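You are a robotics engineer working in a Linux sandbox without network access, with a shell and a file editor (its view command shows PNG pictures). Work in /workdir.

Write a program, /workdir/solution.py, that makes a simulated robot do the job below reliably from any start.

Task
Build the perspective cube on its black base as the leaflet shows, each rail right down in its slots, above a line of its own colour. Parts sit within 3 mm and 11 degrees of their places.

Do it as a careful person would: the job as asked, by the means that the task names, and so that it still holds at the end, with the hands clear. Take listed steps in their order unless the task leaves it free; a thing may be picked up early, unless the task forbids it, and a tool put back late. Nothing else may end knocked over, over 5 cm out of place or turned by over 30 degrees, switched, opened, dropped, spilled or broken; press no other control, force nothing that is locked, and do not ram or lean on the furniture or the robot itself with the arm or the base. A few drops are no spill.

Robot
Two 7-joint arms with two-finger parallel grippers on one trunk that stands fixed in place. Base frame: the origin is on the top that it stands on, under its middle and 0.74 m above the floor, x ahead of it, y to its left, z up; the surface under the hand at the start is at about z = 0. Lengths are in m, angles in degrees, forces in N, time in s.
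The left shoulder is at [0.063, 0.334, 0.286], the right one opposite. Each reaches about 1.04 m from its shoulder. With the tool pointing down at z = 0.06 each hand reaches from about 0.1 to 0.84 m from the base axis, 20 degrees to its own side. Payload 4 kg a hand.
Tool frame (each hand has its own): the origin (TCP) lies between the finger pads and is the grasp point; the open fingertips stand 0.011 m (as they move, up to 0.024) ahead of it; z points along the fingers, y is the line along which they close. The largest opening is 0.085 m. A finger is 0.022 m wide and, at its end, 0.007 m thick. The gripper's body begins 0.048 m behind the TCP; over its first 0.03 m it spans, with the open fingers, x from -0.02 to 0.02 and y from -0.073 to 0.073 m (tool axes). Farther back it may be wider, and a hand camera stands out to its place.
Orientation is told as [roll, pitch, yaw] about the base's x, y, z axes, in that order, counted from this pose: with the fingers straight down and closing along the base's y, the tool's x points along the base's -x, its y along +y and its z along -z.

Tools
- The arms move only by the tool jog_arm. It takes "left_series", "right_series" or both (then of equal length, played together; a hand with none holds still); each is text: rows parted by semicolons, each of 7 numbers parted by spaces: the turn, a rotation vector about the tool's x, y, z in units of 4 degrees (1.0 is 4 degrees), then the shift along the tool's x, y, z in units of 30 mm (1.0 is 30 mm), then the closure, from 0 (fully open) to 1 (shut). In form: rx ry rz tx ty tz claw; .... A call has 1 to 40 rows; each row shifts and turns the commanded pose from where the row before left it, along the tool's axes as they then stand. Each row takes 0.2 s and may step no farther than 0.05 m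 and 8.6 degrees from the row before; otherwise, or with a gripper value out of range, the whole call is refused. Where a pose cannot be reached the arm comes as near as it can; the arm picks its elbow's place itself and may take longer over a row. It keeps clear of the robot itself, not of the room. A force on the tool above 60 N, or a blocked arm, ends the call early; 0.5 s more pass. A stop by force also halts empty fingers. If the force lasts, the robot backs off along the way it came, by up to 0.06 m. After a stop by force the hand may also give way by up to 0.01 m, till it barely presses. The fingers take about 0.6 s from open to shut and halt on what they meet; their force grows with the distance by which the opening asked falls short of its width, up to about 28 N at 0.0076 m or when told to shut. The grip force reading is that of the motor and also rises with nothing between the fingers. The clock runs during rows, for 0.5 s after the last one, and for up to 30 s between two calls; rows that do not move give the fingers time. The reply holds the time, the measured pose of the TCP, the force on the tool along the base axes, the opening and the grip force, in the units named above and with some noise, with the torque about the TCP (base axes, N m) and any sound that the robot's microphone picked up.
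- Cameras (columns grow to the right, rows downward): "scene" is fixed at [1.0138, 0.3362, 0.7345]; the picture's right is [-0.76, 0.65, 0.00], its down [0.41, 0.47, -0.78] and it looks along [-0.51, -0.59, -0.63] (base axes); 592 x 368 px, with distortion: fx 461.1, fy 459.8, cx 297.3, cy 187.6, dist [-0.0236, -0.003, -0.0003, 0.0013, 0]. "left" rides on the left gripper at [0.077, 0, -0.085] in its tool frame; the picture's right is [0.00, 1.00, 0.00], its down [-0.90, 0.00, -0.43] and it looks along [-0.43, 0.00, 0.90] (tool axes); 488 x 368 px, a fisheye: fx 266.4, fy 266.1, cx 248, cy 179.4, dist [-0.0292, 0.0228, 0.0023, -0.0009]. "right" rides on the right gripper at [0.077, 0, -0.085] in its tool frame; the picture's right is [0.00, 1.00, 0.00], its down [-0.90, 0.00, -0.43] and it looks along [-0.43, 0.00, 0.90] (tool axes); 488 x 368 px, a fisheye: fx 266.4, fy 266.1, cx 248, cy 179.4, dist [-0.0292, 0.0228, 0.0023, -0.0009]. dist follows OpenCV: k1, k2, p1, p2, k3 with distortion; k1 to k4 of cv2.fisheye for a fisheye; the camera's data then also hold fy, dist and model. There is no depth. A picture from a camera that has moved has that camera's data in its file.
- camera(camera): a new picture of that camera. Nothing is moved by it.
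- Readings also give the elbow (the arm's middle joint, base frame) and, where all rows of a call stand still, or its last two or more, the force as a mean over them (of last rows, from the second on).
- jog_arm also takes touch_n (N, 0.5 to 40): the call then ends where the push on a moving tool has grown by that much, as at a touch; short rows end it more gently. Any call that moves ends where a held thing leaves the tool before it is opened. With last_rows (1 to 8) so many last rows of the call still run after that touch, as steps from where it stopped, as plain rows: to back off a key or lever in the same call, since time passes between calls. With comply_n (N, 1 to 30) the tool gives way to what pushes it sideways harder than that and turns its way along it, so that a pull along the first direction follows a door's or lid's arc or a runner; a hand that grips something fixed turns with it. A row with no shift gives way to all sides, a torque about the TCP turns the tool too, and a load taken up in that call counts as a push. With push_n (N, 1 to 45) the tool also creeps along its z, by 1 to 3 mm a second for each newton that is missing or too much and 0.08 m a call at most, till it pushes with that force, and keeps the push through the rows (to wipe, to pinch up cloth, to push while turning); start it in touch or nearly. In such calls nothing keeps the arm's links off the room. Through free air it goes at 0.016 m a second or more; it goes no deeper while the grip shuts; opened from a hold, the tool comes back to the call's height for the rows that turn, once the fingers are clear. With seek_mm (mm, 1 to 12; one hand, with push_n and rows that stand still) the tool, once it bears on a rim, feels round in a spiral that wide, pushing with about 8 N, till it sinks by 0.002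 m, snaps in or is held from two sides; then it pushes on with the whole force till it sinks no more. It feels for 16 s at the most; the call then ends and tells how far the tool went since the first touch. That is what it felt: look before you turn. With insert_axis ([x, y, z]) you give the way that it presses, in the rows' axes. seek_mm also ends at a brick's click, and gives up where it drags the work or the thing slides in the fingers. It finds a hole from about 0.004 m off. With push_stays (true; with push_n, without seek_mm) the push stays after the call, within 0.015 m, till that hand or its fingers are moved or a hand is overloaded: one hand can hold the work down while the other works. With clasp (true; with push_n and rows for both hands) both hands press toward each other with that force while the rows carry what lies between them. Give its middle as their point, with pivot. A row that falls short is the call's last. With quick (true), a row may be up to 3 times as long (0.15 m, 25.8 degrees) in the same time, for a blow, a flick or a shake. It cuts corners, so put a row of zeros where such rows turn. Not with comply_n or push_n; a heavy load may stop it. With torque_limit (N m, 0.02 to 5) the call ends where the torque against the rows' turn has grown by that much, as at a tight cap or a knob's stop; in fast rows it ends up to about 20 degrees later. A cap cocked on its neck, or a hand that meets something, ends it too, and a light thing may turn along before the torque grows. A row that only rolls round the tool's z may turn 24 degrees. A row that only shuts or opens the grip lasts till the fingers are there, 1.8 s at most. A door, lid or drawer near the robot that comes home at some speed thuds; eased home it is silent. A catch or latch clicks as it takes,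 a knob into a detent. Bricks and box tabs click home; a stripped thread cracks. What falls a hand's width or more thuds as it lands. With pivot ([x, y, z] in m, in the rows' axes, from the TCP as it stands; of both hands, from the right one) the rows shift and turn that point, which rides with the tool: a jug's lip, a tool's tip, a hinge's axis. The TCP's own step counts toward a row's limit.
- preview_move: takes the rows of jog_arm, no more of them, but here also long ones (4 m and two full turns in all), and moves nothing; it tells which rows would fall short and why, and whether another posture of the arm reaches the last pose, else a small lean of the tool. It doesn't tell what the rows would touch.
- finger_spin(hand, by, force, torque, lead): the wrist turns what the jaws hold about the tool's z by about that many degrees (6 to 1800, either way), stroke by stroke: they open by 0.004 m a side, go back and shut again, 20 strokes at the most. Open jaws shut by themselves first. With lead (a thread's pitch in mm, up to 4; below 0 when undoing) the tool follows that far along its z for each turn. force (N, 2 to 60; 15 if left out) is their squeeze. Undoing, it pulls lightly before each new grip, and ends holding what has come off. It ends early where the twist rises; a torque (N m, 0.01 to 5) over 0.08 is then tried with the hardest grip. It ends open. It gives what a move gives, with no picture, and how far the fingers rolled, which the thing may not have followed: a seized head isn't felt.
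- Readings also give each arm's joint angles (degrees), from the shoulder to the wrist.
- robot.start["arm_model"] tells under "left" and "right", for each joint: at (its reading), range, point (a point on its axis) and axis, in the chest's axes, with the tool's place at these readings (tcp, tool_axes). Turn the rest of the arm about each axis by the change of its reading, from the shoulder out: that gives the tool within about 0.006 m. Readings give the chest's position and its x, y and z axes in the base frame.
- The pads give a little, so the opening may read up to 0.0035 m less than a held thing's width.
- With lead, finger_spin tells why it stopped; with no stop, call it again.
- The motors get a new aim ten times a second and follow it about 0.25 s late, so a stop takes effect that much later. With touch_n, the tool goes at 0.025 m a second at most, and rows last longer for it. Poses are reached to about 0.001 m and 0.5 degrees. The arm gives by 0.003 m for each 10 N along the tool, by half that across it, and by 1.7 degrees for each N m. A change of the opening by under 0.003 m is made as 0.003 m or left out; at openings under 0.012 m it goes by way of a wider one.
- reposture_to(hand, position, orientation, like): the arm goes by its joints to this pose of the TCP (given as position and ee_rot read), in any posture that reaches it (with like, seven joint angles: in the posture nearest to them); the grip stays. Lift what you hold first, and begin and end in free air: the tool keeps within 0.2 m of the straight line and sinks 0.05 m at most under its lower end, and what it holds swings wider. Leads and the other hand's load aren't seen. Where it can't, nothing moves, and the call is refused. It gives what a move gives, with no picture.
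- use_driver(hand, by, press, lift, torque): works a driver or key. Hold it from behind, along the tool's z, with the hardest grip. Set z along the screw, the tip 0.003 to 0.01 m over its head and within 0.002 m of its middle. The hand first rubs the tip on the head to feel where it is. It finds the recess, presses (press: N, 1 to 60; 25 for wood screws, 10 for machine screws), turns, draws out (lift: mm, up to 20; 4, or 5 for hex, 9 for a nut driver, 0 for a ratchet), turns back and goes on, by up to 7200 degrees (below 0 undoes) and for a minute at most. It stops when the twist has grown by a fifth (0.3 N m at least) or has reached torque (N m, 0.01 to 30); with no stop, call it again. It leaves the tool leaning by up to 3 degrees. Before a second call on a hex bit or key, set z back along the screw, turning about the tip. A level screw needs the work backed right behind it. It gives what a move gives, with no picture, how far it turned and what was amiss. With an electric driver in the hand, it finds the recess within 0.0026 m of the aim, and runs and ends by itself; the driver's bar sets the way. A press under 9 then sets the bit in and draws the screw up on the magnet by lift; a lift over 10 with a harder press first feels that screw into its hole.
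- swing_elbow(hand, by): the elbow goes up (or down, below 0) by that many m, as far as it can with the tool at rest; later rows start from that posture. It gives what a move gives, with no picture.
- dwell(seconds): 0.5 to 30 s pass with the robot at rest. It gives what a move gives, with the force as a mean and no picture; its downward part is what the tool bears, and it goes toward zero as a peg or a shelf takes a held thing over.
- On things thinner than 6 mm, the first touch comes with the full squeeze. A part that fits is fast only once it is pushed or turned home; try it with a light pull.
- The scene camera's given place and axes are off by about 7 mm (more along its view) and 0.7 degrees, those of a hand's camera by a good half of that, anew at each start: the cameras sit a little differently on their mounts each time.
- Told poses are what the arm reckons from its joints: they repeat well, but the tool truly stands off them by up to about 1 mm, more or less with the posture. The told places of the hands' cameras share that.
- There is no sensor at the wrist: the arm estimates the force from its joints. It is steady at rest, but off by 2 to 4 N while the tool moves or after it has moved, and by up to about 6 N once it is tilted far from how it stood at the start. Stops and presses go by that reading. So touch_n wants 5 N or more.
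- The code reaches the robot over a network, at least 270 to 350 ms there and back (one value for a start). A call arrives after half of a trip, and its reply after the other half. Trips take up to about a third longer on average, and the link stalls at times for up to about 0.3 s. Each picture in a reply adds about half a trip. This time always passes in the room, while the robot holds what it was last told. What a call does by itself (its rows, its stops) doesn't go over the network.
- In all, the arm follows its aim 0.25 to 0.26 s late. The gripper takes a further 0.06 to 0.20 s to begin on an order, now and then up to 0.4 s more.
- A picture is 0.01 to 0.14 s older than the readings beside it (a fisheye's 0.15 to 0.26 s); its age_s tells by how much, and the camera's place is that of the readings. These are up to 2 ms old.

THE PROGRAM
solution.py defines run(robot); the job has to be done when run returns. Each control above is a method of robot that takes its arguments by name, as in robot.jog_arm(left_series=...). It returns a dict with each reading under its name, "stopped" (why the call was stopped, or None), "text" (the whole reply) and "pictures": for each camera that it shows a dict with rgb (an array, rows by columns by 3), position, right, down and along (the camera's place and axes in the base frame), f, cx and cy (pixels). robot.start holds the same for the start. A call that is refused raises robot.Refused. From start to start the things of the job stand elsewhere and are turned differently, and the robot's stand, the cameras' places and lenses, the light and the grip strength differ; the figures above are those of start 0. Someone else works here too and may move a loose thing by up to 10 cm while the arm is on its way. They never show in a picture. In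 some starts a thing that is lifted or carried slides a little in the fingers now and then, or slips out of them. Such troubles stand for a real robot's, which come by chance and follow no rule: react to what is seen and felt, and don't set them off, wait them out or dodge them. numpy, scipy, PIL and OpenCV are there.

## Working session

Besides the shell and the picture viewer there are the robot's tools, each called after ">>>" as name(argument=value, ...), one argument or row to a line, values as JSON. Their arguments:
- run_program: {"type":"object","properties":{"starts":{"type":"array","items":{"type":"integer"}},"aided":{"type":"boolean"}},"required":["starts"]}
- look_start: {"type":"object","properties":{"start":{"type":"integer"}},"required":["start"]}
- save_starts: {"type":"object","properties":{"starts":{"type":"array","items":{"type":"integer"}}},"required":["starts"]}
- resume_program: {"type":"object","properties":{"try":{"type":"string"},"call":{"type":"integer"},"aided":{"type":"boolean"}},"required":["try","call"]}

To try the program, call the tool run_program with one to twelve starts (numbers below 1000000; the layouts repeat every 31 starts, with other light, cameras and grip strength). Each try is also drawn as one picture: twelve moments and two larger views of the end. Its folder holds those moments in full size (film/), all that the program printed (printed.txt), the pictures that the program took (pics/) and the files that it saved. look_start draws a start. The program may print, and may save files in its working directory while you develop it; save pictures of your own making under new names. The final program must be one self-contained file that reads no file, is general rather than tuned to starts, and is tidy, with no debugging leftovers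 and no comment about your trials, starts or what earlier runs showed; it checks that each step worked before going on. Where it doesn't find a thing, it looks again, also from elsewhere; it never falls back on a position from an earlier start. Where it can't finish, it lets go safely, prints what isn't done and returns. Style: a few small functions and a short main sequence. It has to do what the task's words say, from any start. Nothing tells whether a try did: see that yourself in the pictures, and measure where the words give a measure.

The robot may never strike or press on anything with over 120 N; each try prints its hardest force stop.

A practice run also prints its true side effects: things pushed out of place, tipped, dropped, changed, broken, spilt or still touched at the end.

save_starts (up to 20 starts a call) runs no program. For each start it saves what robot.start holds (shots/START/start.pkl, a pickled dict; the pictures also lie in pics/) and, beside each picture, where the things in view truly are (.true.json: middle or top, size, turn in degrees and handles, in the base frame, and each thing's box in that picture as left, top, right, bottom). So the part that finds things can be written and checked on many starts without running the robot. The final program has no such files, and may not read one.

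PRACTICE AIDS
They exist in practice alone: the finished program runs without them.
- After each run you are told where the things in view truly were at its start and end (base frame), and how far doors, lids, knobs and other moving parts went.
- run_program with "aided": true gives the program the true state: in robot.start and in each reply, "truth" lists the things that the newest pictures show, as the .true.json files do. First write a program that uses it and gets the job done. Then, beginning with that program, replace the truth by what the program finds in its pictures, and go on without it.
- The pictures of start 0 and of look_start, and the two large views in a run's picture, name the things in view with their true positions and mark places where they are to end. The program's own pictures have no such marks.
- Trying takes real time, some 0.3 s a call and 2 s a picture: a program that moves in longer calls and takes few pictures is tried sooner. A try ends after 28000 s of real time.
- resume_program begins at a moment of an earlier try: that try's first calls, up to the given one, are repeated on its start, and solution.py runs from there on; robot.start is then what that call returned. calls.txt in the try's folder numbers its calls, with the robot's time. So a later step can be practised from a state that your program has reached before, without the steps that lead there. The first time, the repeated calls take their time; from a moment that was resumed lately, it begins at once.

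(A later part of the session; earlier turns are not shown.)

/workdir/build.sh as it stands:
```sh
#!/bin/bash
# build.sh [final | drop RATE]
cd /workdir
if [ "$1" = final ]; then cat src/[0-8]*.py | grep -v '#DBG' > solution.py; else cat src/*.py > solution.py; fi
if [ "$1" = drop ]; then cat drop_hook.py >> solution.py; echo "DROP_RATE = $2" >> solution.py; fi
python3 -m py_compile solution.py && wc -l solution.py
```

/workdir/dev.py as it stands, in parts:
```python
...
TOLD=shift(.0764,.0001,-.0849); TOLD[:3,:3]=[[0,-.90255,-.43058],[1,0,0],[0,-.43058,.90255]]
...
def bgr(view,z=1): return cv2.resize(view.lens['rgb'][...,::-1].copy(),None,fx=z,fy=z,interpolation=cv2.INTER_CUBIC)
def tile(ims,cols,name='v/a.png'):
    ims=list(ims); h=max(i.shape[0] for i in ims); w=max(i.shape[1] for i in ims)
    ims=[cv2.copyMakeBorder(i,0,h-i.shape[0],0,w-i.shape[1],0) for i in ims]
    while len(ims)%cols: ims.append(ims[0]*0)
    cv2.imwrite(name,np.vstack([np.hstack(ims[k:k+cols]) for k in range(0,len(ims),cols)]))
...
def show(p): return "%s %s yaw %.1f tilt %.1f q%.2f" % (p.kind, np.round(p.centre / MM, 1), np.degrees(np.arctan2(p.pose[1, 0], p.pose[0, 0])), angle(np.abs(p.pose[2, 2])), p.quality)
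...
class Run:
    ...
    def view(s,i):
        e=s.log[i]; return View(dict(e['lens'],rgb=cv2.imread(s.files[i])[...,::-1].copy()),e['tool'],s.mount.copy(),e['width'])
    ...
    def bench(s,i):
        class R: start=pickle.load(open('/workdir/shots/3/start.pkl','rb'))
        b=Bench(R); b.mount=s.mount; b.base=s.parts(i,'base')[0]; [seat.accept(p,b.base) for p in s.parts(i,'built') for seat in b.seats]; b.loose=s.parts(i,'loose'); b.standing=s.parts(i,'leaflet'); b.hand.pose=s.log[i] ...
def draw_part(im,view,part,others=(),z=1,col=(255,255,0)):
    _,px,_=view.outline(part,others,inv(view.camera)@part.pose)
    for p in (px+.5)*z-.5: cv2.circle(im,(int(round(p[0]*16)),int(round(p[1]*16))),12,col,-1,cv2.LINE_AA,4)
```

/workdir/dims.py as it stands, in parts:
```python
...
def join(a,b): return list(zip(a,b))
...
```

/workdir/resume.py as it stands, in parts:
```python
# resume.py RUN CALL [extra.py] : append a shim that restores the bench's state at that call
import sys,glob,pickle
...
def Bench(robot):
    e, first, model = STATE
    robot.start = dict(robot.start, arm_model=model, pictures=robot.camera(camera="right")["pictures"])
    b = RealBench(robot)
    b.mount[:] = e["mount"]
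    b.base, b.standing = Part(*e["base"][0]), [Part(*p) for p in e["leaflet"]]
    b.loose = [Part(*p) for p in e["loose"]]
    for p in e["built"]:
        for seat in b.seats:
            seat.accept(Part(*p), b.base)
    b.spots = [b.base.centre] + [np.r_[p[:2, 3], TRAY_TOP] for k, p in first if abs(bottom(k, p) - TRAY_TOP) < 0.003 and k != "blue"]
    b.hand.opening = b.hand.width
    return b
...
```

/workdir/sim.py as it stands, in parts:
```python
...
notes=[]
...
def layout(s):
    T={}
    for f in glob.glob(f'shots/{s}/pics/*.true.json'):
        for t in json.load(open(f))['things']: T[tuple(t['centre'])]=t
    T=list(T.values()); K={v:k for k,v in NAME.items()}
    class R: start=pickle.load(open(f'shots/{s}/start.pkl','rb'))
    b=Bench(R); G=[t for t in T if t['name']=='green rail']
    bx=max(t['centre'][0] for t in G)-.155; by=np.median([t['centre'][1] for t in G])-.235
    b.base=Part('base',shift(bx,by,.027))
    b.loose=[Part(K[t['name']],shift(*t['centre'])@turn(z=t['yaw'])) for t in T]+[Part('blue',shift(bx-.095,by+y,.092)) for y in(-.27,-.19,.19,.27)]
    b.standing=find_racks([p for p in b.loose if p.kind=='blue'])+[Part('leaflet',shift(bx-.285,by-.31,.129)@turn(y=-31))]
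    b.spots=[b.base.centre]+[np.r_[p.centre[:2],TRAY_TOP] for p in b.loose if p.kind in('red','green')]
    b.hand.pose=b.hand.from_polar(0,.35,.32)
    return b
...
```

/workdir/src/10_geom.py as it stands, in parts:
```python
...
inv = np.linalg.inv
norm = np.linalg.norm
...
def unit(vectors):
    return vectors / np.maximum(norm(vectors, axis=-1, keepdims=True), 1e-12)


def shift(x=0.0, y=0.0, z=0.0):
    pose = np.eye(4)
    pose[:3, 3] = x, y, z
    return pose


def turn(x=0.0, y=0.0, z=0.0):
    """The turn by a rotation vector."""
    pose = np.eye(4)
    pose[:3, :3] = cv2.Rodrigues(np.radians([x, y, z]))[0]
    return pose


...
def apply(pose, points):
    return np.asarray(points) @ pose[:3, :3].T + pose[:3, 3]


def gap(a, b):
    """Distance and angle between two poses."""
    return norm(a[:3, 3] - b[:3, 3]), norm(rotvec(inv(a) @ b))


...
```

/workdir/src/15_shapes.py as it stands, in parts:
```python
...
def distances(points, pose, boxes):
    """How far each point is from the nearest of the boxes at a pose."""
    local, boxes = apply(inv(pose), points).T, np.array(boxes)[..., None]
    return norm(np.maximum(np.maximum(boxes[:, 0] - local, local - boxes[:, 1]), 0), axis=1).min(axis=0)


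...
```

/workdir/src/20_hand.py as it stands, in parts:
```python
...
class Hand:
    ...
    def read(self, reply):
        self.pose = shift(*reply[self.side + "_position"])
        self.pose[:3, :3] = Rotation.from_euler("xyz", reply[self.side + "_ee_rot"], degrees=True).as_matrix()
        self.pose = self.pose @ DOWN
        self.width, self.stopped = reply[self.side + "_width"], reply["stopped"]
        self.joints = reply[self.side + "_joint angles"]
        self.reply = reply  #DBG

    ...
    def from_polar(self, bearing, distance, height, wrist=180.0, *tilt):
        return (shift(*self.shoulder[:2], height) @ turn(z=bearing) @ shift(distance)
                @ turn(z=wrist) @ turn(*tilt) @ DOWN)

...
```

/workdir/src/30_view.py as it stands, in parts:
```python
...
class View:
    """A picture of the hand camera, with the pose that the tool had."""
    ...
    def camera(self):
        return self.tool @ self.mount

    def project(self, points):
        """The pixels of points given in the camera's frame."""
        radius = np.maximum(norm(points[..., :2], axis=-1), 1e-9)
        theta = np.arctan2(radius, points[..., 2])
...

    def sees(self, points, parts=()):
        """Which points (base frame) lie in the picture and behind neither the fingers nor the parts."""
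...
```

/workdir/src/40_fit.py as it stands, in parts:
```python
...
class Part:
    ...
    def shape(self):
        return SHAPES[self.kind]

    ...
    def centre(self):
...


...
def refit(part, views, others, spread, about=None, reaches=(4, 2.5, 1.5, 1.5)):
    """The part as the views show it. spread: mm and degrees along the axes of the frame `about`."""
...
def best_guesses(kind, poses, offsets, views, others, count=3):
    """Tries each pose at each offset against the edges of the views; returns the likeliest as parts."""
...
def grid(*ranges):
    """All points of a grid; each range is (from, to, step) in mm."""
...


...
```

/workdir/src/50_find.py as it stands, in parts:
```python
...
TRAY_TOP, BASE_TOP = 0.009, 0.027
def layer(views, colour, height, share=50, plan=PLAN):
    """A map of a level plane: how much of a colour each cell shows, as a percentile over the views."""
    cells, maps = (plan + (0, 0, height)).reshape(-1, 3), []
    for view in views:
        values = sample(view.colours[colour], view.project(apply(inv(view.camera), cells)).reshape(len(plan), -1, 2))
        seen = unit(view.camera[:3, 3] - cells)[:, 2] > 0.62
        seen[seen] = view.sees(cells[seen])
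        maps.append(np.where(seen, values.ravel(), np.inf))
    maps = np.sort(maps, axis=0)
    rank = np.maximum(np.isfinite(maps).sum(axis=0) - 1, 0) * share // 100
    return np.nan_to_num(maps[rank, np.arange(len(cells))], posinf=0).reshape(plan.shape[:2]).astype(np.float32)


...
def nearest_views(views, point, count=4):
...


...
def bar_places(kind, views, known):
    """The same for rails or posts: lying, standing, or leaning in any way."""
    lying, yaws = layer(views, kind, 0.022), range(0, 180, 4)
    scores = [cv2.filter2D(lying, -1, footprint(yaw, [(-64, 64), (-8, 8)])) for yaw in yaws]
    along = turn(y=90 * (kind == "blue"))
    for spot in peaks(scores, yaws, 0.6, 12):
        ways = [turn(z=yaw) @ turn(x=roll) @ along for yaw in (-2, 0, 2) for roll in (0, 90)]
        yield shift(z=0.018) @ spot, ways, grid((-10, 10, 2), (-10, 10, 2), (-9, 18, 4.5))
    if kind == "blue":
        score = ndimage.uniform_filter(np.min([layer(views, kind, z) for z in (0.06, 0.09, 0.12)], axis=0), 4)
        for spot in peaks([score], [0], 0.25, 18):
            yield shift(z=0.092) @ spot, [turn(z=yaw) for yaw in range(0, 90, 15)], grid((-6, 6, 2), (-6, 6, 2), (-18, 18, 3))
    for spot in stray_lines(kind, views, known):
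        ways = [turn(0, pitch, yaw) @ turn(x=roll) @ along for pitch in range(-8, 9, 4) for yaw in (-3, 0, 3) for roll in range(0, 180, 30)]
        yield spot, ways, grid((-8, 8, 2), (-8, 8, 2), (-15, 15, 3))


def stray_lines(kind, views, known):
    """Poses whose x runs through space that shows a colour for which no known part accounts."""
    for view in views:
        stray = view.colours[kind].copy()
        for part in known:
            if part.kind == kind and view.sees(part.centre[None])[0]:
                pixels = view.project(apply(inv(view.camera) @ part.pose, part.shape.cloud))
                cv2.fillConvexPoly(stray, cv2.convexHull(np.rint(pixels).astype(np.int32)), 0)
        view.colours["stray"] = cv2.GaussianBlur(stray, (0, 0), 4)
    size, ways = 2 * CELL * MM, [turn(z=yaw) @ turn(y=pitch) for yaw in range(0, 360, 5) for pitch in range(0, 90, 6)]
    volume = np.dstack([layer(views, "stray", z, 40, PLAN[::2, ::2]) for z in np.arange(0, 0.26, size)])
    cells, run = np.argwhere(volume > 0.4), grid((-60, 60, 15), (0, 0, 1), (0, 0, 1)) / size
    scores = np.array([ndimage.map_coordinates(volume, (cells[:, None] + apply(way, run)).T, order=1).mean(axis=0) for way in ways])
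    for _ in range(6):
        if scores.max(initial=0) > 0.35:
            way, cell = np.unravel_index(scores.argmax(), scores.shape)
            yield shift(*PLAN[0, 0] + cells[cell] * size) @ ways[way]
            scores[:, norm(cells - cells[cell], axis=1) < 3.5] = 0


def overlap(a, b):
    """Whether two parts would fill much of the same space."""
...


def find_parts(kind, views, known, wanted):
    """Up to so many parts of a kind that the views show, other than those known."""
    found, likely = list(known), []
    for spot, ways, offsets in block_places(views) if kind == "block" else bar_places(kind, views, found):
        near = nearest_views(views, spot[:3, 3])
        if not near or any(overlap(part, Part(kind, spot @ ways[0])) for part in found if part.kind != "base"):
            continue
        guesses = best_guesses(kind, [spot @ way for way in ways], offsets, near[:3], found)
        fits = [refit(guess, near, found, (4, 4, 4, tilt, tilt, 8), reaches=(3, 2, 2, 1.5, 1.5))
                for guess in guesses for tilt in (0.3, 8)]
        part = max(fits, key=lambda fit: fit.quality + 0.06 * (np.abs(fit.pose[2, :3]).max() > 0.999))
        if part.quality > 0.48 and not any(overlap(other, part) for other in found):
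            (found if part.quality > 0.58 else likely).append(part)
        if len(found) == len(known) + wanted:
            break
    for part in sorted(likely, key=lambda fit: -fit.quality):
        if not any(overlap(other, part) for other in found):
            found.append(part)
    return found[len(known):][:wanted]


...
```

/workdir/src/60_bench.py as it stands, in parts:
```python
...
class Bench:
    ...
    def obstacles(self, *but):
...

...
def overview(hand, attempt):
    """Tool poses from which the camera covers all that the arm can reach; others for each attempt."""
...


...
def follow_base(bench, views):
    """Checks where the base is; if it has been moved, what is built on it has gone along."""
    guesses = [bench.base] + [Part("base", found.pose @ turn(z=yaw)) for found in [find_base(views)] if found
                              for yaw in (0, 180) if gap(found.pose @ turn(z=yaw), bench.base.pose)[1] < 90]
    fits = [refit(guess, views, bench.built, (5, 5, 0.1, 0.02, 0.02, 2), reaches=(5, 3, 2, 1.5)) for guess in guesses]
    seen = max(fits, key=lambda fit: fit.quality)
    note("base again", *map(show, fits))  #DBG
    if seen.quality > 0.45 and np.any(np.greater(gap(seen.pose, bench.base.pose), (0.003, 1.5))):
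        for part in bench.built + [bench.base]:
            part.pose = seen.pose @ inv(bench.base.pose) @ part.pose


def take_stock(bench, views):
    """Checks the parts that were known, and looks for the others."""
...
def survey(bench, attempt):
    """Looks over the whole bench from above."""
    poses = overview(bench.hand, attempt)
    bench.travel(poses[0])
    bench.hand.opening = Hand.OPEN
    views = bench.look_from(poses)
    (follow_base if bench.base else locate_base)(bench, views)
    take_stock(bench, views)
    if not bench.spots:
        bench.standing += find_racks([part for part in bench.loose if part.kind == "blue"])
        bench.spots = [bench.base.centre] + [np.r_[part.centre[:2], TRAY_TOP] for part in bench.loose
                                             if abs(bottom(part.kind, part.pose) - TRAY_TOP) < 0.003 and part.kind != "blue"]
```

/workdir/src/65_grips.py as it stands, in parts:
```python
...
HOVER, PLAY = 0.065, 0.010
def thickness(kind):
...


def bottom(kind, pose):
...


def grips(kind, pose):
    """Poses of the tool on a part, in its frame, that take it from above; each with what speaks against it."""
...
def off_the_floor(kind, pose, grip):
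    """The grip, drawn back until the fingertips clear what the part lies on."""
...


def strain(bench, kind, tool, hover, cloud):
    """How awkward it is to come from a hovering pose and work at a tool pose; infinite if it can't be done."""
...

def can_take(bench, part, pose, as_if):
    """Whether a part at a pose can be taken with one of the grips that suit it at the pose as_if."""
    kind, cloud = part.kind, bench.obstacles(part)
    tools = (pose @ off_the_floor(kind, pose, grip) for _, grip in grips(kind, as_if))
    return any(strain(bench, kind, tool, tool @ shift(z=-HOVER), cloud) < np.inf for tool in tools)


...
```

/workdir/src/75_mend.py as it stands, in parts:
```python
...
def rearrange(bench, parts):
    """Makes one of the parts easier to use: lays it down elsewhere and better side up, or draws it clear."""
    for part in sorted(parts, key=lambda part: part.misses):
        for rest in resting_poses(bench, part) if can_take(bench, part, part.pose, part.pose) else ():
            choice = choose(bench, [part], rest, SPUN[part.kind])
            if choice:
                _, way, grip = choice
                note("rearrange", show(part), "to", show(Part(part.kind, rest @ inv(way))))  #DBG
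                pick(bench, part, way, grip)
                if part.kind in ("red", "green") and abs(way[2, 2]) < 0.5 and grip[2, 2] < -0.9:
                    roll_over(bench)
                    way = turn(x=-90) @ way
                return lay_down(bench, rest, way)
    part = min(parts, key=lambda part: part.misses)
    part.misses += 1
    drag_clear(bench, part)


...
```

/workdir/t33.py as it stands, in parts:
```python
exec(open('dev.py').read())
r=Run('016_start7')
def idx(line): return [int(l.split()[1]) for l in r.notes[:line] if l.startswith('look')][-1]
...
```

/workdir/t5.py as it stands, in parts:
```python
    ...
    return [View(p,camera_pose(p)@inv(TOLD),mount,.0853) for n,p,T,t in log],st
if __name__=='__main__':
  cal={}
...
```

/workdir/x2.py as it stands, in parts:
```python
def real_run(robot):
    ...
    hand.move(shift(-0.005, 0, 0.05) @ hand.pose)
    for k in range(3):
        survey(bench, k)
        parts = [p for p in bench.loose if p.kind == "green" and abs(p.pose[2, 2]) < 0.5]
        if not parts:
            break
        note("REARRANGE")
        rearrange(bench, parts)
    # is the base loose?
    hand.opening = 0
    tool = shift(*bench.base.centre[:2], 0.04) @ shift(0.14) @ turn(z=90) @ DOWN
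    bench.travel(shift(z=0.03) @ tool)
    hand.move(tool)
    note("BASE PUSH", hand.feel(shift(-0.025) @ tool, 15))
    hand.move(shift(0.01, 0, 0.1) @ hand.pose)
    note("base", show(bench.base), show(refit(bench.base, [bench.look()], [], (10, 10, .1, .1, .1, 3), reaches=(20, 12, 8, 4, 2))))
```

View /workdir/v/a.png

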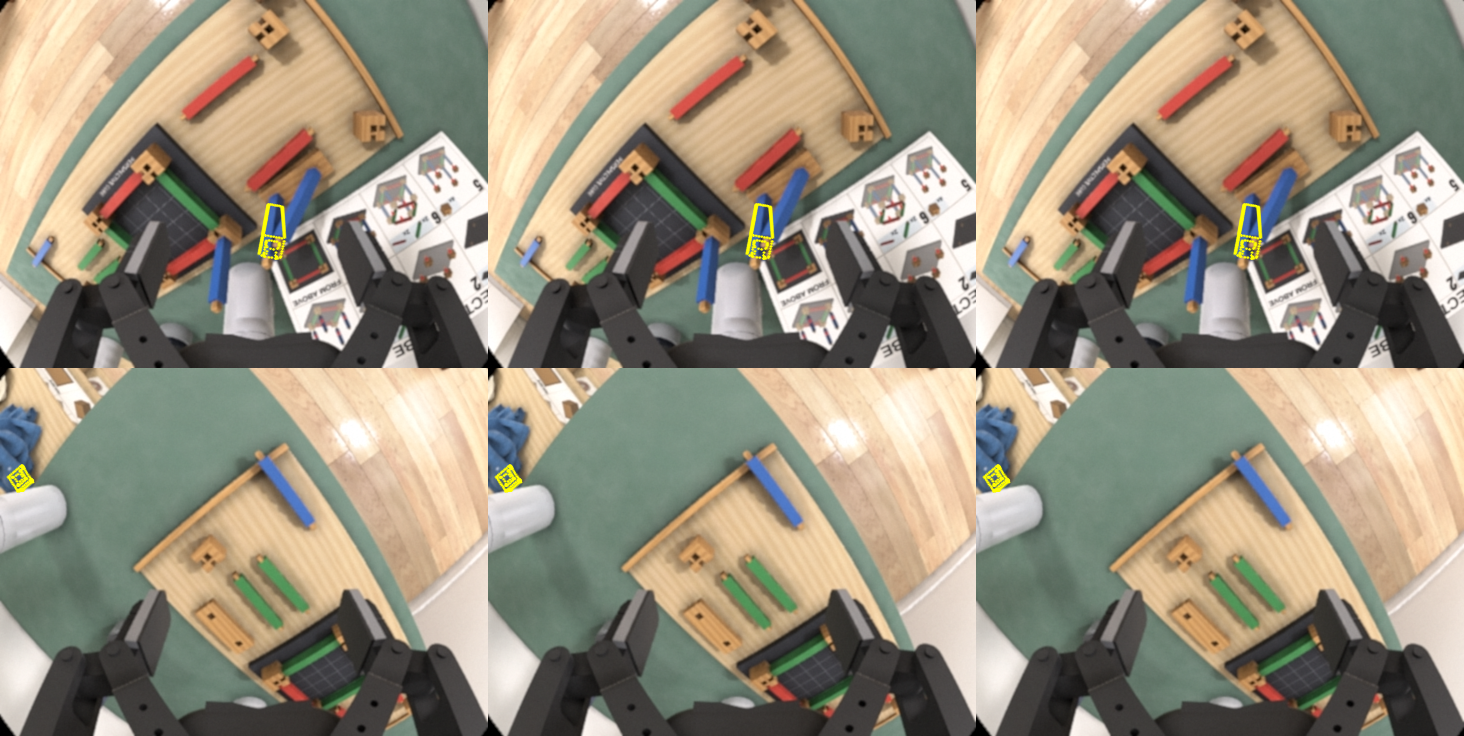

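```bash
cd /workdir && cat > t34.py <<'E'
exec(open('dev.py').read())
r=Run('016_start7'); b=r.bench(200); h=b.hand; lens=r.view(0).lens
pts=grid((150,600,15),(-740,110,15),(20,20,1))
def cover(poses,openings,z):
    p=pts+(0,0,z-.02); n=0
    for pose,o in zip(poses,openings):
        v=View(lens,pose,TOLD,o); n=n+(v.sees(p)&(unit(v.camera[:3,3]-p)[:,2]>.62))
    return n
def rep(name,poses,openings=None):
    openings=openings or [.085]*len(poses)
    out=[]
    for z in (.02,.09,.14,.22):
        n=cover(poses,openings,z); m=np.ones(len(pts),bool) if z<.2 else (np.abs(pts[:,1]+.3)<.15)&(pts[:,0]>.19)&(pts[:,0]<.5)
        out.append('z%.2f <2:%2.0f%% <3:%2.0f%%'%(z,100*(n[m]<2).mean(),100*(n[m]<3).mean()))
    print(name,len(poses),' | '.join(out),'margin %.0f'%min(map(h.margin,poses)))
if __name__=='__main__':
  for a in range(4): rep('now%d'%a,overview(h,a))
  rep('shut',overview(h,0),[0]*10)
  for ri,ti in ((.35,-10),(.35,-20),(.3,0),(.3,-10),(.27,0),(.27,-10),(.24,0)):
    for z in (.34,.38):
      rep('r%.2f t%d z%.2f'%(ri,ti,z),[h.from_polar(x,ri,z,180,0,ti,0) for x in (-64,-32,0,32,64)]+[h.from_polar(x,.51,z,180,0,8,0) for x in (56,32,6,-20,-44)])
E
OMP_NUM_THREADS=1 python3 t34.py
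```

```text
now0 10 z0.02 <2: 0% <3: 0% | z0.09 <2: 0% <3: 6% | z0.14 <2: 2% <3:22% | z0.22 <2:42% <3:68% margin 34
now1 10 z0.02 <2: 0% <3: 0% | z0.09 <2: 0% <3: 2% | z0.14 <2: 1% <3:13% | z0.22 <2:31% <3:57% margin 30
now2 10 z0.02 <2: 0% <3: 0% | z0.09 <2: 0% <3: 0% | z0.14 <2: 0% <3: 6% | z0.22 <2:15% <3:46% margin 26
now3 10 z0.02 <2: 0% <3: 1% | z0.09 <2: 0% <3: 7% | z0.14 <2: 2% <3:23% | z0.22 <2:42% <3:69% margin 34
shut 10 z0.02 <2: 4% <3: 6% | z0.09 <2: 8% <3:14% | z0.14 <2:12% <3:29% | z0.22 <2:46% <3:84% margin 34
r0.35 t-10 z0.34 10 z0.02 <2: 0% <3: 0% | z0.09 <2: 0% <3: 5% | z0.14 <2: 1% <3:18% | z0.22 <2:33% <3:61% margin 19
r0.35 t-10 z0.38 10 z0.02 <2: 0% <3: 0% | z0.09 <2: 0% <3: 1% | z0.14 <2: 0% <3: 6% | z0.22 <2: 9% <3:38% margin 12
r0.35 t-20 z0.34 10 z0.02 <2: 0% <3: 1% | z0.09 <2: 0% <3: 8% | z0.14 <2: 5% <3:26% | z0.22 <2:49% <3:69% margin 9
r0.35 t-20 z0.38 10 z0.02 <2: 0% <3: 0% | z0.09 <2: 0% <3: 2% | z0.14 <2: 0% <3:11% | z0.22 <2:20% <3:45% margin 2
r0.30 t0 z0.34 10 z0.02 <2: 0% <3: 0% | z0.09 <2: 0% <3: 4% | z0.14 <2: 0% <3:18% | z0.22 <2:10% <3:46% margin 30
r0.30 t0 z0.38 10 z0.02 <2: 0% <3: 0% | z0.09 <2: 0% <3: 0% | z0.14 <2: 0% <3: 6% | z0.22 <2: 1% <3:19% margin 23
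r0.30 t-10 z0.34 10 z0.02 <2: 0% <3: 0% | z0.09 <2: 1% <3: 8% | z0.14 <2: 2% <3:19% | z0.22 <2:16% <3:61% margin 21
r0.30 t-10 z0.38 10 z0.02 <2: 0% <3: 0% | z0.09 <2: 0% <3: 1% | z0.14 <2: 1% <3: 9% | z0.22 <2: 1% <3:16% margin 14
r0.27 t0 z0.34 10 z0.02 <2: 0% <3: 0% | z0.09 <2: 0% <3: 5% | z0.14 <2: 1% <3:19% | z0.22 <2: 8% <3:35% margin 30
r0.27 t0 z0.38 10 z0.02 <2: 0% <3: 0% | z0.09 <2: 0% <3: 0% | z0.14 <2: 0% <3: 7% | z0.22 <2: 1% <3:15% margin 23
r0.27 t-10 z0.34 10 z0.02 <2: 0% <3: 0% | z0.09 <2: 1% <3: 9% | z0.14 <2: 3% <3:22% | z0.22 <2:12% <3:53% margin 21
r0.27 t-10 z0.38 10 z0.02 <2: 0% <3: 0% | z0.09 <2: 0% <3: 2% | z0.14 <2: 1% <3:11% | z0.22 <2: 7% <3:12% margin 14
r0.24 t0 z0.34 10 z0.02 <2: 0% <3: 0% | z0.09 <2: 0% <3: 6% | z0.14 <2: 2% <3:20% | z0.22 <2:12% <3:31% margin 29
r0.24 t0 z0.38 10 z0.02 <2: 0% <3: 0% | z0.09 <2: 0% <3: 0% | z0.14 <2: 1% <3: 8% | z0.22 <2: 5% <3:13% margin 22
```

```bash
cd /workdir && python3 - <<'E'
def sub(p,a,b):
    s=open(p).read(); assert s.count(a)==1,(p,a,s.count(a)); open(p,'w').write(s.replace(a,b))
sub('src/50_find.py','''def find_parts(kind, views, known, wanted):''','''def rests(part, others):
    """Whether a part lies on the table or on one of the others, and fills the space of none."""
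    cloud = apply(part.pose, part.shape.cloud)
    borne = cloud[:, 2].min() < 0.02 or any(distances(cloud, other.pose, other.shape.boxes).min() < 0.006 for other in others)
    return borne and not any(overlap(other, part) for other in others)


def find_parts(kind, views, known, wanted):''')
sub('src/50_find.py','if not near or any(overlap','if len(near) < 2 or any(overlap')
sub('src/50_find.py','if part.quality > 0.48 and not any(overlap(other, part) for other in found):','if part.quality > 0.45 and rests(part, found):')
sub('src/50_find.py','''        if not any(overlap(other, part) for other in found):
            found.append(part)''','''        if rests(part, found):
            found.append(part)''')
sub('src/50_find.py','''    maps = np.sort(maps, axis=0)
    rank = np.maximum(np.isfinite(maps).sum(axis=0) - 1, 0) * share // 100
    return np.nan_to_num(maps[rank, np.arange(len(cells))], posinf=0).reshape(plan.shape[:2]).astype(np.float32)
''','''    maps, count = np.sort(maps, axis=0), np.isfinite(maps).sum(axis=0)
    values = np.where(count > 1, maps[(count - 1) * share // 100, np.arange(len(cells))], 0)
    return values.reshape(plan.shape[:2]).astype(np.float32)
''')
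s=open('src/65_grips.py').read()
old=s[s.index('def can_take'):]
new='''def can_take(bench, part, pose):
    """Whether a part at a pose can be taken with a grip that would also serve at a seat."""
    kind, cloud = part.kind, bench.obstacles(part)
    tools = (pose @ off_the_floor(kind, pose, grip) for _, grip in grips(kind, turn()) if grip[2, 0] < 0.1)
    return any(strain(bench, kind, tool, tool @ shift(z=-HOVER), cloud) < np.inf for tool in tools)


def resting_poses(bench, part):
    """Free places to lay a part down so that it can be taken again, with its right side up if possible."""
    kind, side, cloud = part.kind, turn(y=-90), bench.obstacles(part)
    spots = sorted(bench.spots, key=lambda spot: -norm(cloud - spot, axis=1).min())
    poses = [rack.pose @ shift(0, y, 0.074) for rack in bench.standing for y in (-0.04, 0.04)
             if (kind, rack.kind) == ("blue", "rack")]
    poses += [shift(*spot) @ shift(z=thickness(kind) / 2) @ turn(z=yaw) @ lie
              for lie in {"block": (turn(), side), "blue": (side,)}.get(kind, (turn(),))
              for spot in spots[:5] for yaw in range(90, 450, 30)]
    for pose in poses:
        above = cloud[cloud[:, 2] > bottom(kind, pose) + (0.016 if pose[2, 3] > 0.08 else 0)]
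        if distances(above, pose, part.shape.boxes).min() > 0.016 and can_take(bench, part, pose):
            yield pose
'''
open('src/65_grips.py','w').write(s.replace(old,new))
sub('src/75_mend.py',' if can_take(bench, part, part.pose, part.pose) else ():',':')
sub('src/60_bench.py','''        bench.spots = [bench.base.centre] + [np.r_[part.centre[:2], TRAY_TOP] for part in bench.loose
                                             if abs''','''        bench.spots = [np.r_[part.centre[:2], TRAY_TOP] for part in bench.loose
                       if abs''')
sub('resume.py','[b.base.centre] + ','')
sub('sim.py','[b.base.centre]+','')
sub('dev.py',"b.hand.pose=s.log[i]['tool']; return b","b.hand.pose=s.log[i]['tool']; b.spots=[np.r_[p[:2,3],TRAY_TOP] for k,p in [x for x in s.log if x['loose']][0]['loose'] if abs(bottom(k,p)-TRAY_TOP)<0.003 and k!='blue']; return b\n    def idx(s,line): return [int(l.split()[1]) for l in s.notes[:line] if l.startswith('look')][-1]")
E
cat > t35.py <<'E'
# re-run a survey offline: t35.py run line...
exec(open('dev.py').read())
r=Run(sys.argv[1])
def note(*a):
    if a[0]=='found' and (a[1].split()[0]==KIND or KIND=='all'): print('  ',*a)
KIND=sys.argv[2]
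for line in map(int,sys.argv[3:]):
    i=r.idx(line); V=[r.view(k) for k in range(i-9,i+1)]; b=r.bench(i); t=time.time()
    follow_base(b,V); take_stock(b,V); print(line,'built',len(b.built),'loose',len(b.loose),'%.0fs'%(time.time()-t))
E
OMP_NUM_THREADS=1 python3 t35.py 016_start7 blue 591 663 745 838 903; grep "^base again" runs/016_start7/notes.txt | sed -n '1p;5p;12p' ; grep -h "^base again" runs/016_start12/notes.txt | tail -2
```

```text
   found blue [195.6 -46.4  92.2] yaw 88.3 tilt 0.0 q0.66 
   found blue [214.5 308.8 195.2] yaw -31.3 tilt 43.4 q0.62 
   found blue [ 195.9 -126.3   92.9] yaw 1.8 tilt 0.0 q0.77 
591 built 8 loose 11 20s
   found blue [357.8 -92.7  32.5] yaw 122.4 tilt 77.3 q0.68 
663 built 9 loose 9 26s
   found blue [435.5  49.2  23.8] yaw -179.9 tilt 90.0 q0.66 
   found blue [ 196.2 -540.5   85.8] yaw 86.7 tilt 38.8 q0.75 
   found blue [ 194.5 -499.1   57.4] yaw 0.8 tilt 12.5 q0.69 
745 built 9 loose 11 17s
   found blue [435.7  49.3  24.6] yaw -179.8 tilt 90.0 q0.71 
   found blue [208.4 291.2 200.1] yaw 179.9 tilt 45.5 q0.61 
   found blue [ 196.4 -540.8   86.5] yaw -0.6 tilt 38.5 q0.73 
838 built 9 loose 11 11s
   found blue [435.6  49.5  24.9] yaw -179.9 tilt 90.0 q0.69 
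   found blue [209.  290.9 199.9] yaw -179.8 tilt 44.9 q0.53 
903 built 10 loose 10 4s
base again base [ 290.4 -316.5   26.9] yaw -0.0 tilt 0.0 q0.69 base [ 290.4 -316.5   27. ] yaw -0.0 tilt 0.0 q0.69
base again base [ 292.2 -316.2   27. ] yaw -0.2 tilt 0.0 q0.80 base [ 285.9 -316.    27. ] yaw -0.5 tilt 0.0 q0.41
base again base [ 292.3 -316.    27. ] yaw -0.2 tilt 0.0 q0.79 base [ 282.2 -315.6   27. ] yaw -0.3 tilt 0.0 q0.48
base again base [ 392.5 -317.    27. ] yaw -0.2 tilt 0.1 q0.79 base [ 392.7 -307.7   27.1] yaw -0.0 tilt 0.0 q0.46
base again base [ 392.9 -316.8   27. ] yaw -0.3 tilt 0.1 q0.81 base [ 393.7 -309.    27. ] yaw -0.8 tilt 0.0 q0.46
```

```bash
cd /workdir && python3 - <<'E'
def sub(p,a,b):
    s=open(p).read(); assert s.count(a)==1,(p,a,s.count(a)); open(p,'w').write(s.replace(a,b))
sub('src/50_find.py','''    borne = cloud[:, 2].min() < 0.02 or any(distances(cloud, other.pose, other.shape.boxes).min() < 0.006 for other in others)
    return borne and not any''','''    borne = cloud[:, 2].min() < 0.02 or any(distances(cloud, other.pose, other.shape.boxes).min() < 0.006 for other in others)
    return borne and cloud[:, 2].min() > -0.006 and not any''')
sub('src/60_bench.py','''    if seen.quality > 0.45 and np.any(np.greater(gap(seen.pose, bench.base.pose), (0.003, 1.5))):
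        for part in bench.built + [bench.base]:
            part.pose = seen.pose @ inv(bench.base.pose) @ part.pose
''','''    if seen.quality > 0.55:
        bench.base.pose = seen.pose
        for seat in bench.seats:
            if seat.part and gap(seat.part.pose, seen.pose @ seat.on_base)[0] > 0.004:
                seat.part.pose = seen.pose @ seat.on_base
''')
E
cat > t36.py <<'E'
exec(open('dev.py').read())
r=Run('016_start7'); ims=[]
for line in (591,663,745,838,903):
    i=r.idx(line); V=[r.view(k) for k in range(i-9,i+1)]; b=r.bench(i); b.loose=[p for p in b.loose if p.kind!='blue']; t=time.time()
    f=find_parts('blue',V,b.parts,4-sum(p.kind=='blue' for p in b.built)); print(line,'%.0fs'%(time.time()-t),*map(show,f),sep=' | ')
    if line==745:
        c=np.array([.195,-.52,.09])
        for v in nearest_views(V,c):
            im=bgr(v,3)
            for p in f: draw_part(im,v,p,f,3,(0,255,255))
            x,y=(v.project(apply(inv(v.camera),c))*3).astype(int); ims.append(cv2.copyMakeBorder(im,200,200,200,200,0)[y:y+400,x:x+400])
tile(ims,4)
E
OMP_NUM_THREADS=1 python3 t36.py
```

```text
591 | 17s | blue [ 195.9 -126.3   92.9] yaw 1.8 tilt 0.1 q0.77 | blue [195.6 -46.5  92.2] yaw 88.8 tilt 0.1 q0.68
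663 | 22s | blue [357.8 -92.7  32.5] yaw 178.3 tilt 77.3 q0.67
745 | 15s | blue [435.5  49.2  23.9] yaw -179.8 tilt 84.3 q0.66 | blue [ 196.2 -540.5   85.8] yaw 86.7 tilt 38.8 q0.75 | blue [ 194.6 -498.3   79.7] yaw -89.4 tilt 2.2 q0.45
838 | 12s | blue [435.6  49.3  24.7] yaw 90.8 tilt 84.3 q0.71 | blue [ 196.4 -540.8   86.5] yaw -0.6 tilt 38.5 q0.73
903 | 10s | blue [435.6  49.5  24.9] yaw -179.9 tilt 84.0 q0.69 | blue [ 195.3 -491.6   93.1] yaw 87.4 tilt 11.8 q0.66
```

View /workdir/v/a.png

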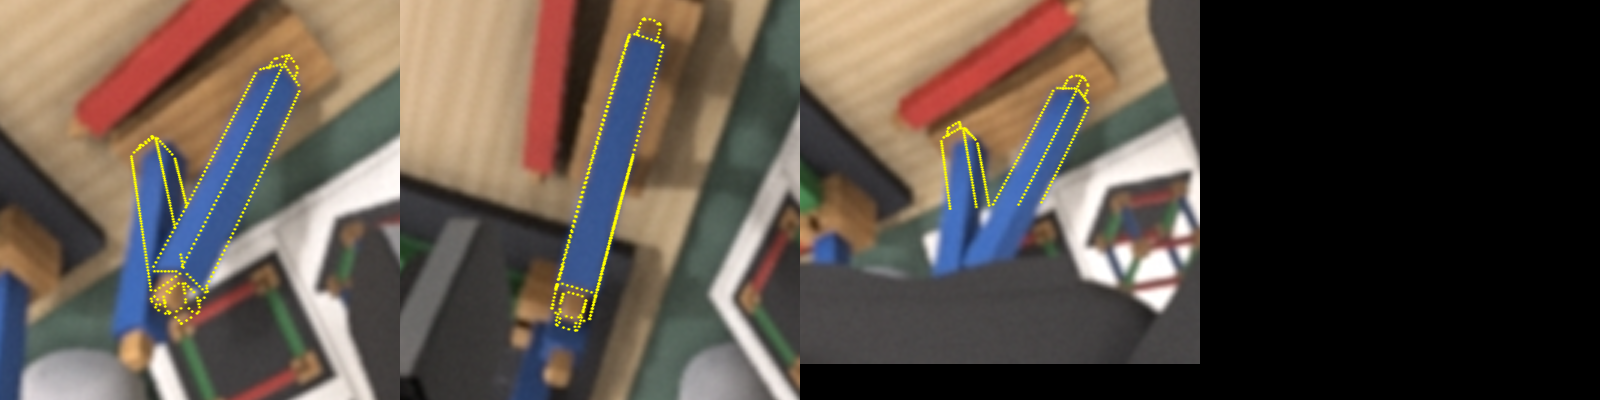

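```bash
cd /workdir && sed -i 's/part.quality > 0.45 and rests/part.quality > 0.48 and rests/' src/50_find.py && cat > t37.py <<'E'
exec(open('dev.py').read())
r=Run('016_start7'); ims=[]
for line in (591,663,745,838):
    i=r.idx(line); V=[r.view(k) for k in range(i-9,i+1)]; b=r.bench(i); b.loose=[p for p in b.loose if p.kind!='blue' or p.centre[1]>-.3 and p.centre[2]<.1]
    print(line,[len(nearest_views(V,np.array(c))) for c in ((.196,-.54,.086),(.195,-.492,.093))])
    along=turn(y=90)
    ways = [turn(0, pitch, yaw) @ turn(x=roll) @ along for pitch in range(-8, 9, 4) for yaw in (-3, 0, 3) for roll in range(0, 90, 30)]
    for spot in stray_lines('blue',V,b.parts):
        near=nearest_views(V,spot[:3,3])
        g=best_guesses('blue',[spot@w for w in ways],grid((-8, 8, 2), (-8, 8, 2), (-15, 15, 3)),near[:3],b.parts)
        f=max((refit(x,near,b.parts,(4,4,4,8,8,8),reaches=(3,2,2,1.5,1.5)) for x in g),key=lambda p:p.quality)
        print('  ',spot[:3,3]*1e3,spot[:3,0],len(near),show(f))
E
OMP_NUM_THREADS=1 python3 t37.py
```

```text
591 [4, 3]
   [ 204. -396.  186.] [-0.   -0.41 -0.91] 3 blue [ 205.4 -403.4  172.1] yaw 88.4 tilt 23.7 q0.27
   [ 198. -126.   90.] [-0.1  -0.04 -0.99] 4 blue [ 196.  -126.    93.4] yaw -0.4 tilt 0.1 q0.73
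   [ 204. -408.  162.] [-0.   -0.41 -0.91] 3 blue [ 208.4 -418.7  147.1] yaw 91.4 tilt 25.5 q0.27
   [ 192. -132.   66.] [-0.1   0.   -0.99] 4 blue [ 195.9 -126.4   87.4] yaw 2.4 tilt 0.1 q0.72
   [ 198. -126.  114.] [-0.18 -0.1  -0.98] 4 blue [ 195.9 -126.3   93. ] yaw 2.0 tilt 0.0 q0.77
   [ 198. -468.  150.] [-0.   -0.59 -0.81] 3 blue [ 195.  -476.5  135.9] yaw 91.9 tilt 26.8 q0.35
663 [4, 4]
   [ 198. -540.   90.] [-0.21 -0.45 -0.87] 4 blue [ 198.4 -538.8   97.3] yaw -3.7 tilt 28.9 q0.39
   [ 192. -498.  102.] [-0.41  0.29 -0.87] 4 blue [ 185.7 -503.2   92.4] yaw -80.0 tilt 22.3 q0.35
   [ 204. -528.  108.] [-0.21 -0.45 -0.87] 4 blue [ 200.  -533.8   98.9] yaw -5.5 tilt 34.2 q0.44
   [ 198. -552.   72.] [-0.21 -0.45 -0.87] 4 blue [ 195.7 -546.2   80.1] yaw 33.4 tilt 23.0 q0.28
   [ 210. -510.  120.] [-0.53  0.53 -0.67] 4 blue [ 217.7 -499.   134.8] yaw -92.6 tilt 40.3 q0.35
   [ 186. -522.   90.] [-0.39 -0.11 -0.91] 4 blue [ 179.4 -523.2   77.2] yaw -47.8 tilt 29.2 q0.36
745 [3, 3]
   [ 198. -546.   84.] [-0.   -0.59 -0.81] 3 blue [ 196.2 -540.5   85.8] yaw 86.7 tilt 38.8 q0.75
   [ 198. -534.  102.] [-0.   -0.59 -0.81] 3 blue [ 196.2 -540.5   85.8] yaw 86.8 tilt 38.8 q0.74
   [ 198. -504.   90.] [ 0.    0.21 -0.98] 2 blue [ 194.7 -497.3   79.4] yaw -87.5 tilt 2.2 q0.40
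   [ 192. -528.   72.] [-0.   -0.81 -0.59] 3 blue [ 196.1 -540.5   85.7] yaw 87.1 tilt 38.8 q0.73
   [ 192. -504.   66.] [-0.1   0.   -0.99] 4 blue [ 197.  -500.2   74.2] yaw -2.2 tilt 4.0 q0.37
   [ 198. -510.  114.] [-0.11  0.29 -0.95] 2 blue [ 196.8 -506.6   96.2] yaw -92.3 tilt 9.2 q0.42
838 [3, 3]
   [ 198. -540.   78.] [-0.   -0.74 -0.67] 3 blue [ 196.3 -540.9   86.6] yaw 89.3 tilt 38.5 q0.73
   [ 198. -558.   66.] [-0.   -0.59 -0.81] 3 blue [ 196.8 -552.1   72.9] yaw 85.2 tilt 38.7 q0.67
   [ 198. -528.  102.] [-0.08  0.91 -0.41] 2 blue [ 196.3 -519.2  118.7] yaw -90.3 tilt 61.9 q0.34
   [ 198. -504.   90.] [ 0.    0.91 -0.41] 2 blue [ 195.8 -511.   107.7] yaw -91.8 tilt 68.8 q0.32
   [ 192. -498.   66.] [-0.11  0.39 -0.91] 4 blue [ 196.8 -506.7   60.9] yaw -75.2 tilt 16.2 q0.27
   [ 192. -570.   48.] [-0.   -0.67 -0.74] 3 blue [ 196.1 -560.3   62. ] yaw 91.4 tilt 38.9 q0.59
```

```bash
cd /workdir && cat > t37.py <<'E'
exec(open('dev.py').read())
r=Run('016_start7'); ims=[]
for line in (591,663,745,838):
    i=r.idx(line); V=[r.view(k) for k in range(i-9,i+1)]; b=r.bench(i); b.loose=[p for p in b.loose if p.kind!='blue' or p.centre[1]>-.3 and p.centre[2]<.1]
    if line==591: b.loose+=[Part('blue',shift(.196,y,.092)) for y in(-.126,-.046)]
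    print(line)
    along=turn(y=90)
    ways = [turn(0, pitch, yaw) @ turn(x=roll) @ along for pitch in range(-12, 13, 6) for yaw in range(-12,13,6) for roll in range(0, 90, 30)]
    for spot in stray_lines('blue',V,b.parts):
        near=nearest_views(V,spot[:3,3]); t=time.time()
        g=best_guesses('blue',[spot@w for w in ways],grid((-9, 9, 3), (-9, 9, 3), (-15, 15, 3)),near[:3],b.parts)
        f=[max((refit(x,near,b.parts,(4,4,4,8,8,8),reaches=re) for x in g),key=lambda p:p.quality) for re in ((3,2,2,1.5,1.5),(7,5,3,2,1.5,1.5))]
        print('  ',spot[:3,3]*1e3,len(near),*map(show,f),'%.1fs'%(time.time()-t))
E
OMP_NUM_THREADS=1 python3 t37.py
```

```text
591
   [ 204. -396.  186.] 3 blue [ 205.  -395.   194.5] yaw 89.5 tilt 19.1 q0.33 blue [ 205.3 -394.8  195.3] yaw 89.5 tilt 19.0 q0.35 1.4s
   [ 204. -408.  162.] 3 blue [ 210.  -410.4  147.1] yaw 88.9 tilt 18.6 q0.39 blue [ 210.4 -411.7  143.3] yaw 88.8 tilt 18.6 q0.41 1.3s
   [ 198. -468.  150.] 3 blue [ 195.1 -474.8  133.5] yaw 92.3 tilt 24.1 q0.39 blue [ 195.1 -475.3  132.9] yaw 92.3 tilt 24.0 q0.39 1.0s
   [ 198. -486.  126.] 2 blue [ 195.  -491.4  104.1] yaw 91.7 tilt 19.3 q0.46 blue [ 194.2 -484.3  116.5] yaw 80.8 tilt 21.7 q0.48 0.8s
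   [ 198. -450.  174.] 2 blue [ 202.6 -438.6  155.7] yaw 58.0 tilt 20.7 q0.31 blue [ 202.8 -436.2  157. ] yaw 59.1 tilt 19.8 q0.30 0.8s
   [ 198. -522.   90.] 3 blue [ 196.1 -531.9   96. ] yaw 91.9 tilt 42.4 q0.55 blue [ 196.3 -539.    88.3] yaw 92.2 tilt 42.4 q0.55 1.3s
663
   [ 198. -540.   90.] 4 blue [ 195.8 -540.3   85.4] yaw -2.0 tilt 38.7 q0.71 blue [ 195.8 -540.3   85.4] yaw -2.0 tilt 38.7 q0.71 1.7s
   [ 192. -498.  102.] 4 blue [ 193.  -489.6   81. ] yaw -26.8 tilt 20.8 q0.40 blue [ 194.5 -489.5   84.3] yaw -26.4 tilt 20.6 q0.40 1.5s
   [ 204. -528.  108.] 4 blue [ 195.8 -540.1   85.7] yaw -1.9 tilt 38.8 q0.70 blue [ 195.8 -540.3   85.5] yaw -2.0 tilt 38.7 q0.70 1.4s
   [ 198. -552.   72.] 4 blue [ 195.9 -540.3   85.5] yaw -1.9 tilt 38.6 q0.70 blue [ 195.9 -540.2   85.6] yaw -2.0 tilt 38.7 q0.71 1.5s
   [ 210. -510.  120.] 4 blue [ 210.2 -501.7  107. ] yaw -90.7 tilt 61.2 q0.34 blue [ 207.8 -497.8  104. ] yaw -89.3 tilt 61.0 q0.34 1.6s
   [ 186. -522.   90.] 4 blue [ 183.3 -512.4   71.5] yaw 13.8 tilt 15.9 q0.42 blue [ 183.4 -511.6   73.4] yaw 13.9 tilt 14.8 q0.43 1.4s
745
   [ 198. -546.   84.] 3 blue [ 196.1 -540.5   85.8] yaw 87.2 tilt 38.9 q0.75 blue [ 196.2 -540.5   85.8] yaw 87.0 tilt 38.9 q0.75 1.5s
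   [ 198. -534.  102.] 3 blue [ 196.2 -540.5   85.8] yaw 86.9 tilt 38.8 q0.74 blue [ 196.2 -540.5   85.8] yaw 86.8 tilt 38.8 q0.73 1.4s
   [ 198. -504.   90.] 2 blue [ 195.2 -497.3   65.7] yaw -89.7 tilt 9.2 q0.46 blue [ 194.3 -497.    62.3] yaw -88.7 tilt 10.6 q0.51 1.0s
   [ 192. -528.   72.] 3 blue [ 195.7 -540.4   85.4] yaw 0.4 tilt 38.6 q0.72 blue [ 195.7 -540.4   85.3] yaw 0.3 tilt 38.6 q0.73 1.5s
   [ 192. -504.   66.] 4 blue [ 194.7 -494.6   78.3] yaw 1.8 tilt 12.7 q0.56 blue [ 194.6 -494.6   78.3] yaw 1.9 tilt 12.6 q0.56 1.4s
   [ 198. -510.  114.] 2 blue [ 196.6 -520.1   99.8] yaw -92.2 tilt 13.1 q0.44 blue [ 196.7 -510.6   99.1] yaw -92.2 tilt 5.0 q0.46 1.0s
838
   [ 198. -540.   78.] 3 blue [ 196.4 -540.9   86.5] yaw 88.7 tilt 38.5 q0.74 blue [ 196.3 -540.9   86.5] yaw 89.3 tilt 38.4 q0.74 1.4s
   [ 198. -558.   66.] 3 blue [ 196.7 -552.1   72.8] yaw 85.7 tilt 38.6 q0.65 blue [ 196.7 -552.1   72.8] yaw 85.5 tilt 38.7 q0.65 1.2s
   [ 198. -528.  102.] 2 blue [ 191.7 -532.   119.2] yaw -154.5 tilt 76.5 q0.33 blue [ 195.3 -516.1  108.2] yaw -106.9 tilt 70.4 q0.30 1.0s
   [ 198. -504.   90.] 2 blue [ 195.5 -510.9   89.6] yaw -96.6 tilt 77.8 q0.29 blue [ 195.6 -513.6   94.5] yaw -105.1 tilt 83.8 q0.36 1.1s
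   [ 192. -498.   66.] 4 blue [ 195.1 -498.3   59.7] yaw -96.4 tilt 16.5 q0.31 blue [ 194.8 -501.9   56.1] yaw -89.9 tilt 13.5 q0.36 1.3s
   [ 192. -570.   48.] 3 blue [ 196.7 -560.6   62.3] yaw 85.5 tilt 38.9 q0.59 blue [ 196.7 -557.3   66.1] yaw 85.5 tilt 38.6 q0.60 1.3s
```

```bash
cd /workdir && python3 - <<'E'
def sub(p,a,b):
    s=open(p).read(); assert s.count(a)==1,(p,a,s.count(a)); open(p,'w').write(s.replace(a,b))
sub('src/50_find.py','''        ways = [turn(0, pitch, yaw) @ turn(x=roll) @ along for pitch in range(-8, 9, 4) for yaw in (-3, 0, 3) for roll in range(0, 180, 30)]
        yield spot, ways, grid((-8, 8, 2), (-8, 8, 2), (-15, 15, 3))''','''        ways = [turn(0, *aside) @ turn(x=roll) @ along for aside in product(range(-12, 13, 6), repeat=2) for roll in (0, 30, 60)]
        yield spot, ways, grid((-9, 9, 3), (-9, 9, 3), (-15, 15, 3))''')
sub('src/50_find.py','for _ in range(6):\n        if scores','for _ in range(10):\n        if scores')
s=open('x2.py').read(); s=s[:s.index('    # is the base loose?')]; open('x2.py','w').write(s)
E
./build.sh && cat x2.py >> solution.py
```

```text
1237 solution.py
```

>>> run_program(
  starts=[4],
  aided=true,
)

```text
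start 4: the program ran to its end; ended at 317 s after 124 calls; force stops 0; side effects: none; picture: runs/017_start4/film.png
truly, at the start (base frame, m): corner block middle [0.485, -0.682, 0.029], turned -90.0 degrees; corner block middle [0.405, -0.682, 0.029], turned 5.0 degrees; corner block middle [0.325, -0.682, 0.029], turned 93.0 degrees; corner block middle [0.229, -0.682, 0.029], turned 69.0 degrees; corner block middle [0.525, 0.067, 0.029], turned -44.0 degrees; corner block middle [0.405, 0.048, 0.029], turned -86.0 degrees; corner block middle [0.304, 0.04, 0.029], turned -8.0 degrees; corner block middle [0.231, 0.008, 0.029], turned 112.0 degrees; red rail middle [0.495, -0.552, 0.018], turned -89.0 degrees; red rail middle [0.44, -0.552, 0.018], turned -92.0 degrees; red rail middle [0.385, -0.552, 0.018], turned -88.0 degrees; red rail middle [0.33, -0.552, 0.018], turned -91.0 degrees; green rail middle [0.495, -0.082, 0.018], turned -89.0 degrees; green rail middle [0.44, -0.082, 0.018], turned -92.0 degrees; green rail middle [0.385, -0.082, 0.018], turned -88.0 degrees; green rail middle [0.33, -0.082, 0.018], turned -91.0 degrees
truly, at the end (base frame, m): corner block middle [0.485, -0.682, 0.029], turned -90.0 degrees; corner block middle [0.405, -0.682, 0.029], turned 5.0 degrees; corner block middle [0.325, -0.682, 0.029], turned 93.0 degrees; corner block middle [0.229, -0.682, 0.029], turned 69.0 degrees; corner block middle [0.525, 0.067, 0.029], turned -44.0 degrees; corner block middle [0.405, 0.048, 0.029], turned -86.0 degrees; corner block middle [0.304, 0.04, 0.029], turned -8.0 degrees; corner block middle [0.231, 0.008, 0.029], turned 112.0 degrees; red rail middle [0.495, -0.552, 0.018], turned -89.0 degrees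; red rail middle [0.44, -0.552, 0.018], turned -92.0 degrees; red rail middle [0.385, -0.552, 0.018], turned -88.0 degrees; red rail middle [0.33, -0.552, 0.018], turned -91.0 degrees; green rail middle [0.5, -0.082, 0.018], turned -91.0 degrees; green rail middle [0.452, -0.082, 0.018], turned -97.0 degrees; green rail middle [0.385, -0.082, 0.018], turned -88.0 degrees; green rail middle [0.33, -0.082, 0.018], turned -91.0 degrees
Traceback (most recent call last):
  File "solution.py", line 1231, in run
    real_run(Spy(robot))
    ~~~~~~~~^^^^^^^^^^^^
  File "solution.py", line 1266, in real_run
    rearrange(bench, parts)
    ~~~~~~~~~^^^^^^^^^^^^^^
  File "solution.py", line 1116, in rearrange
    drag_clear(bench, part)
    ~~~~~~~~~~^^^^^^^^^^^^^
  File "solution.py", line 1092, in drag_clear
    raise Setback("the %s part cannot be reached" % part.kind)
<run_path>.Setback: the green part cannot be reached
```

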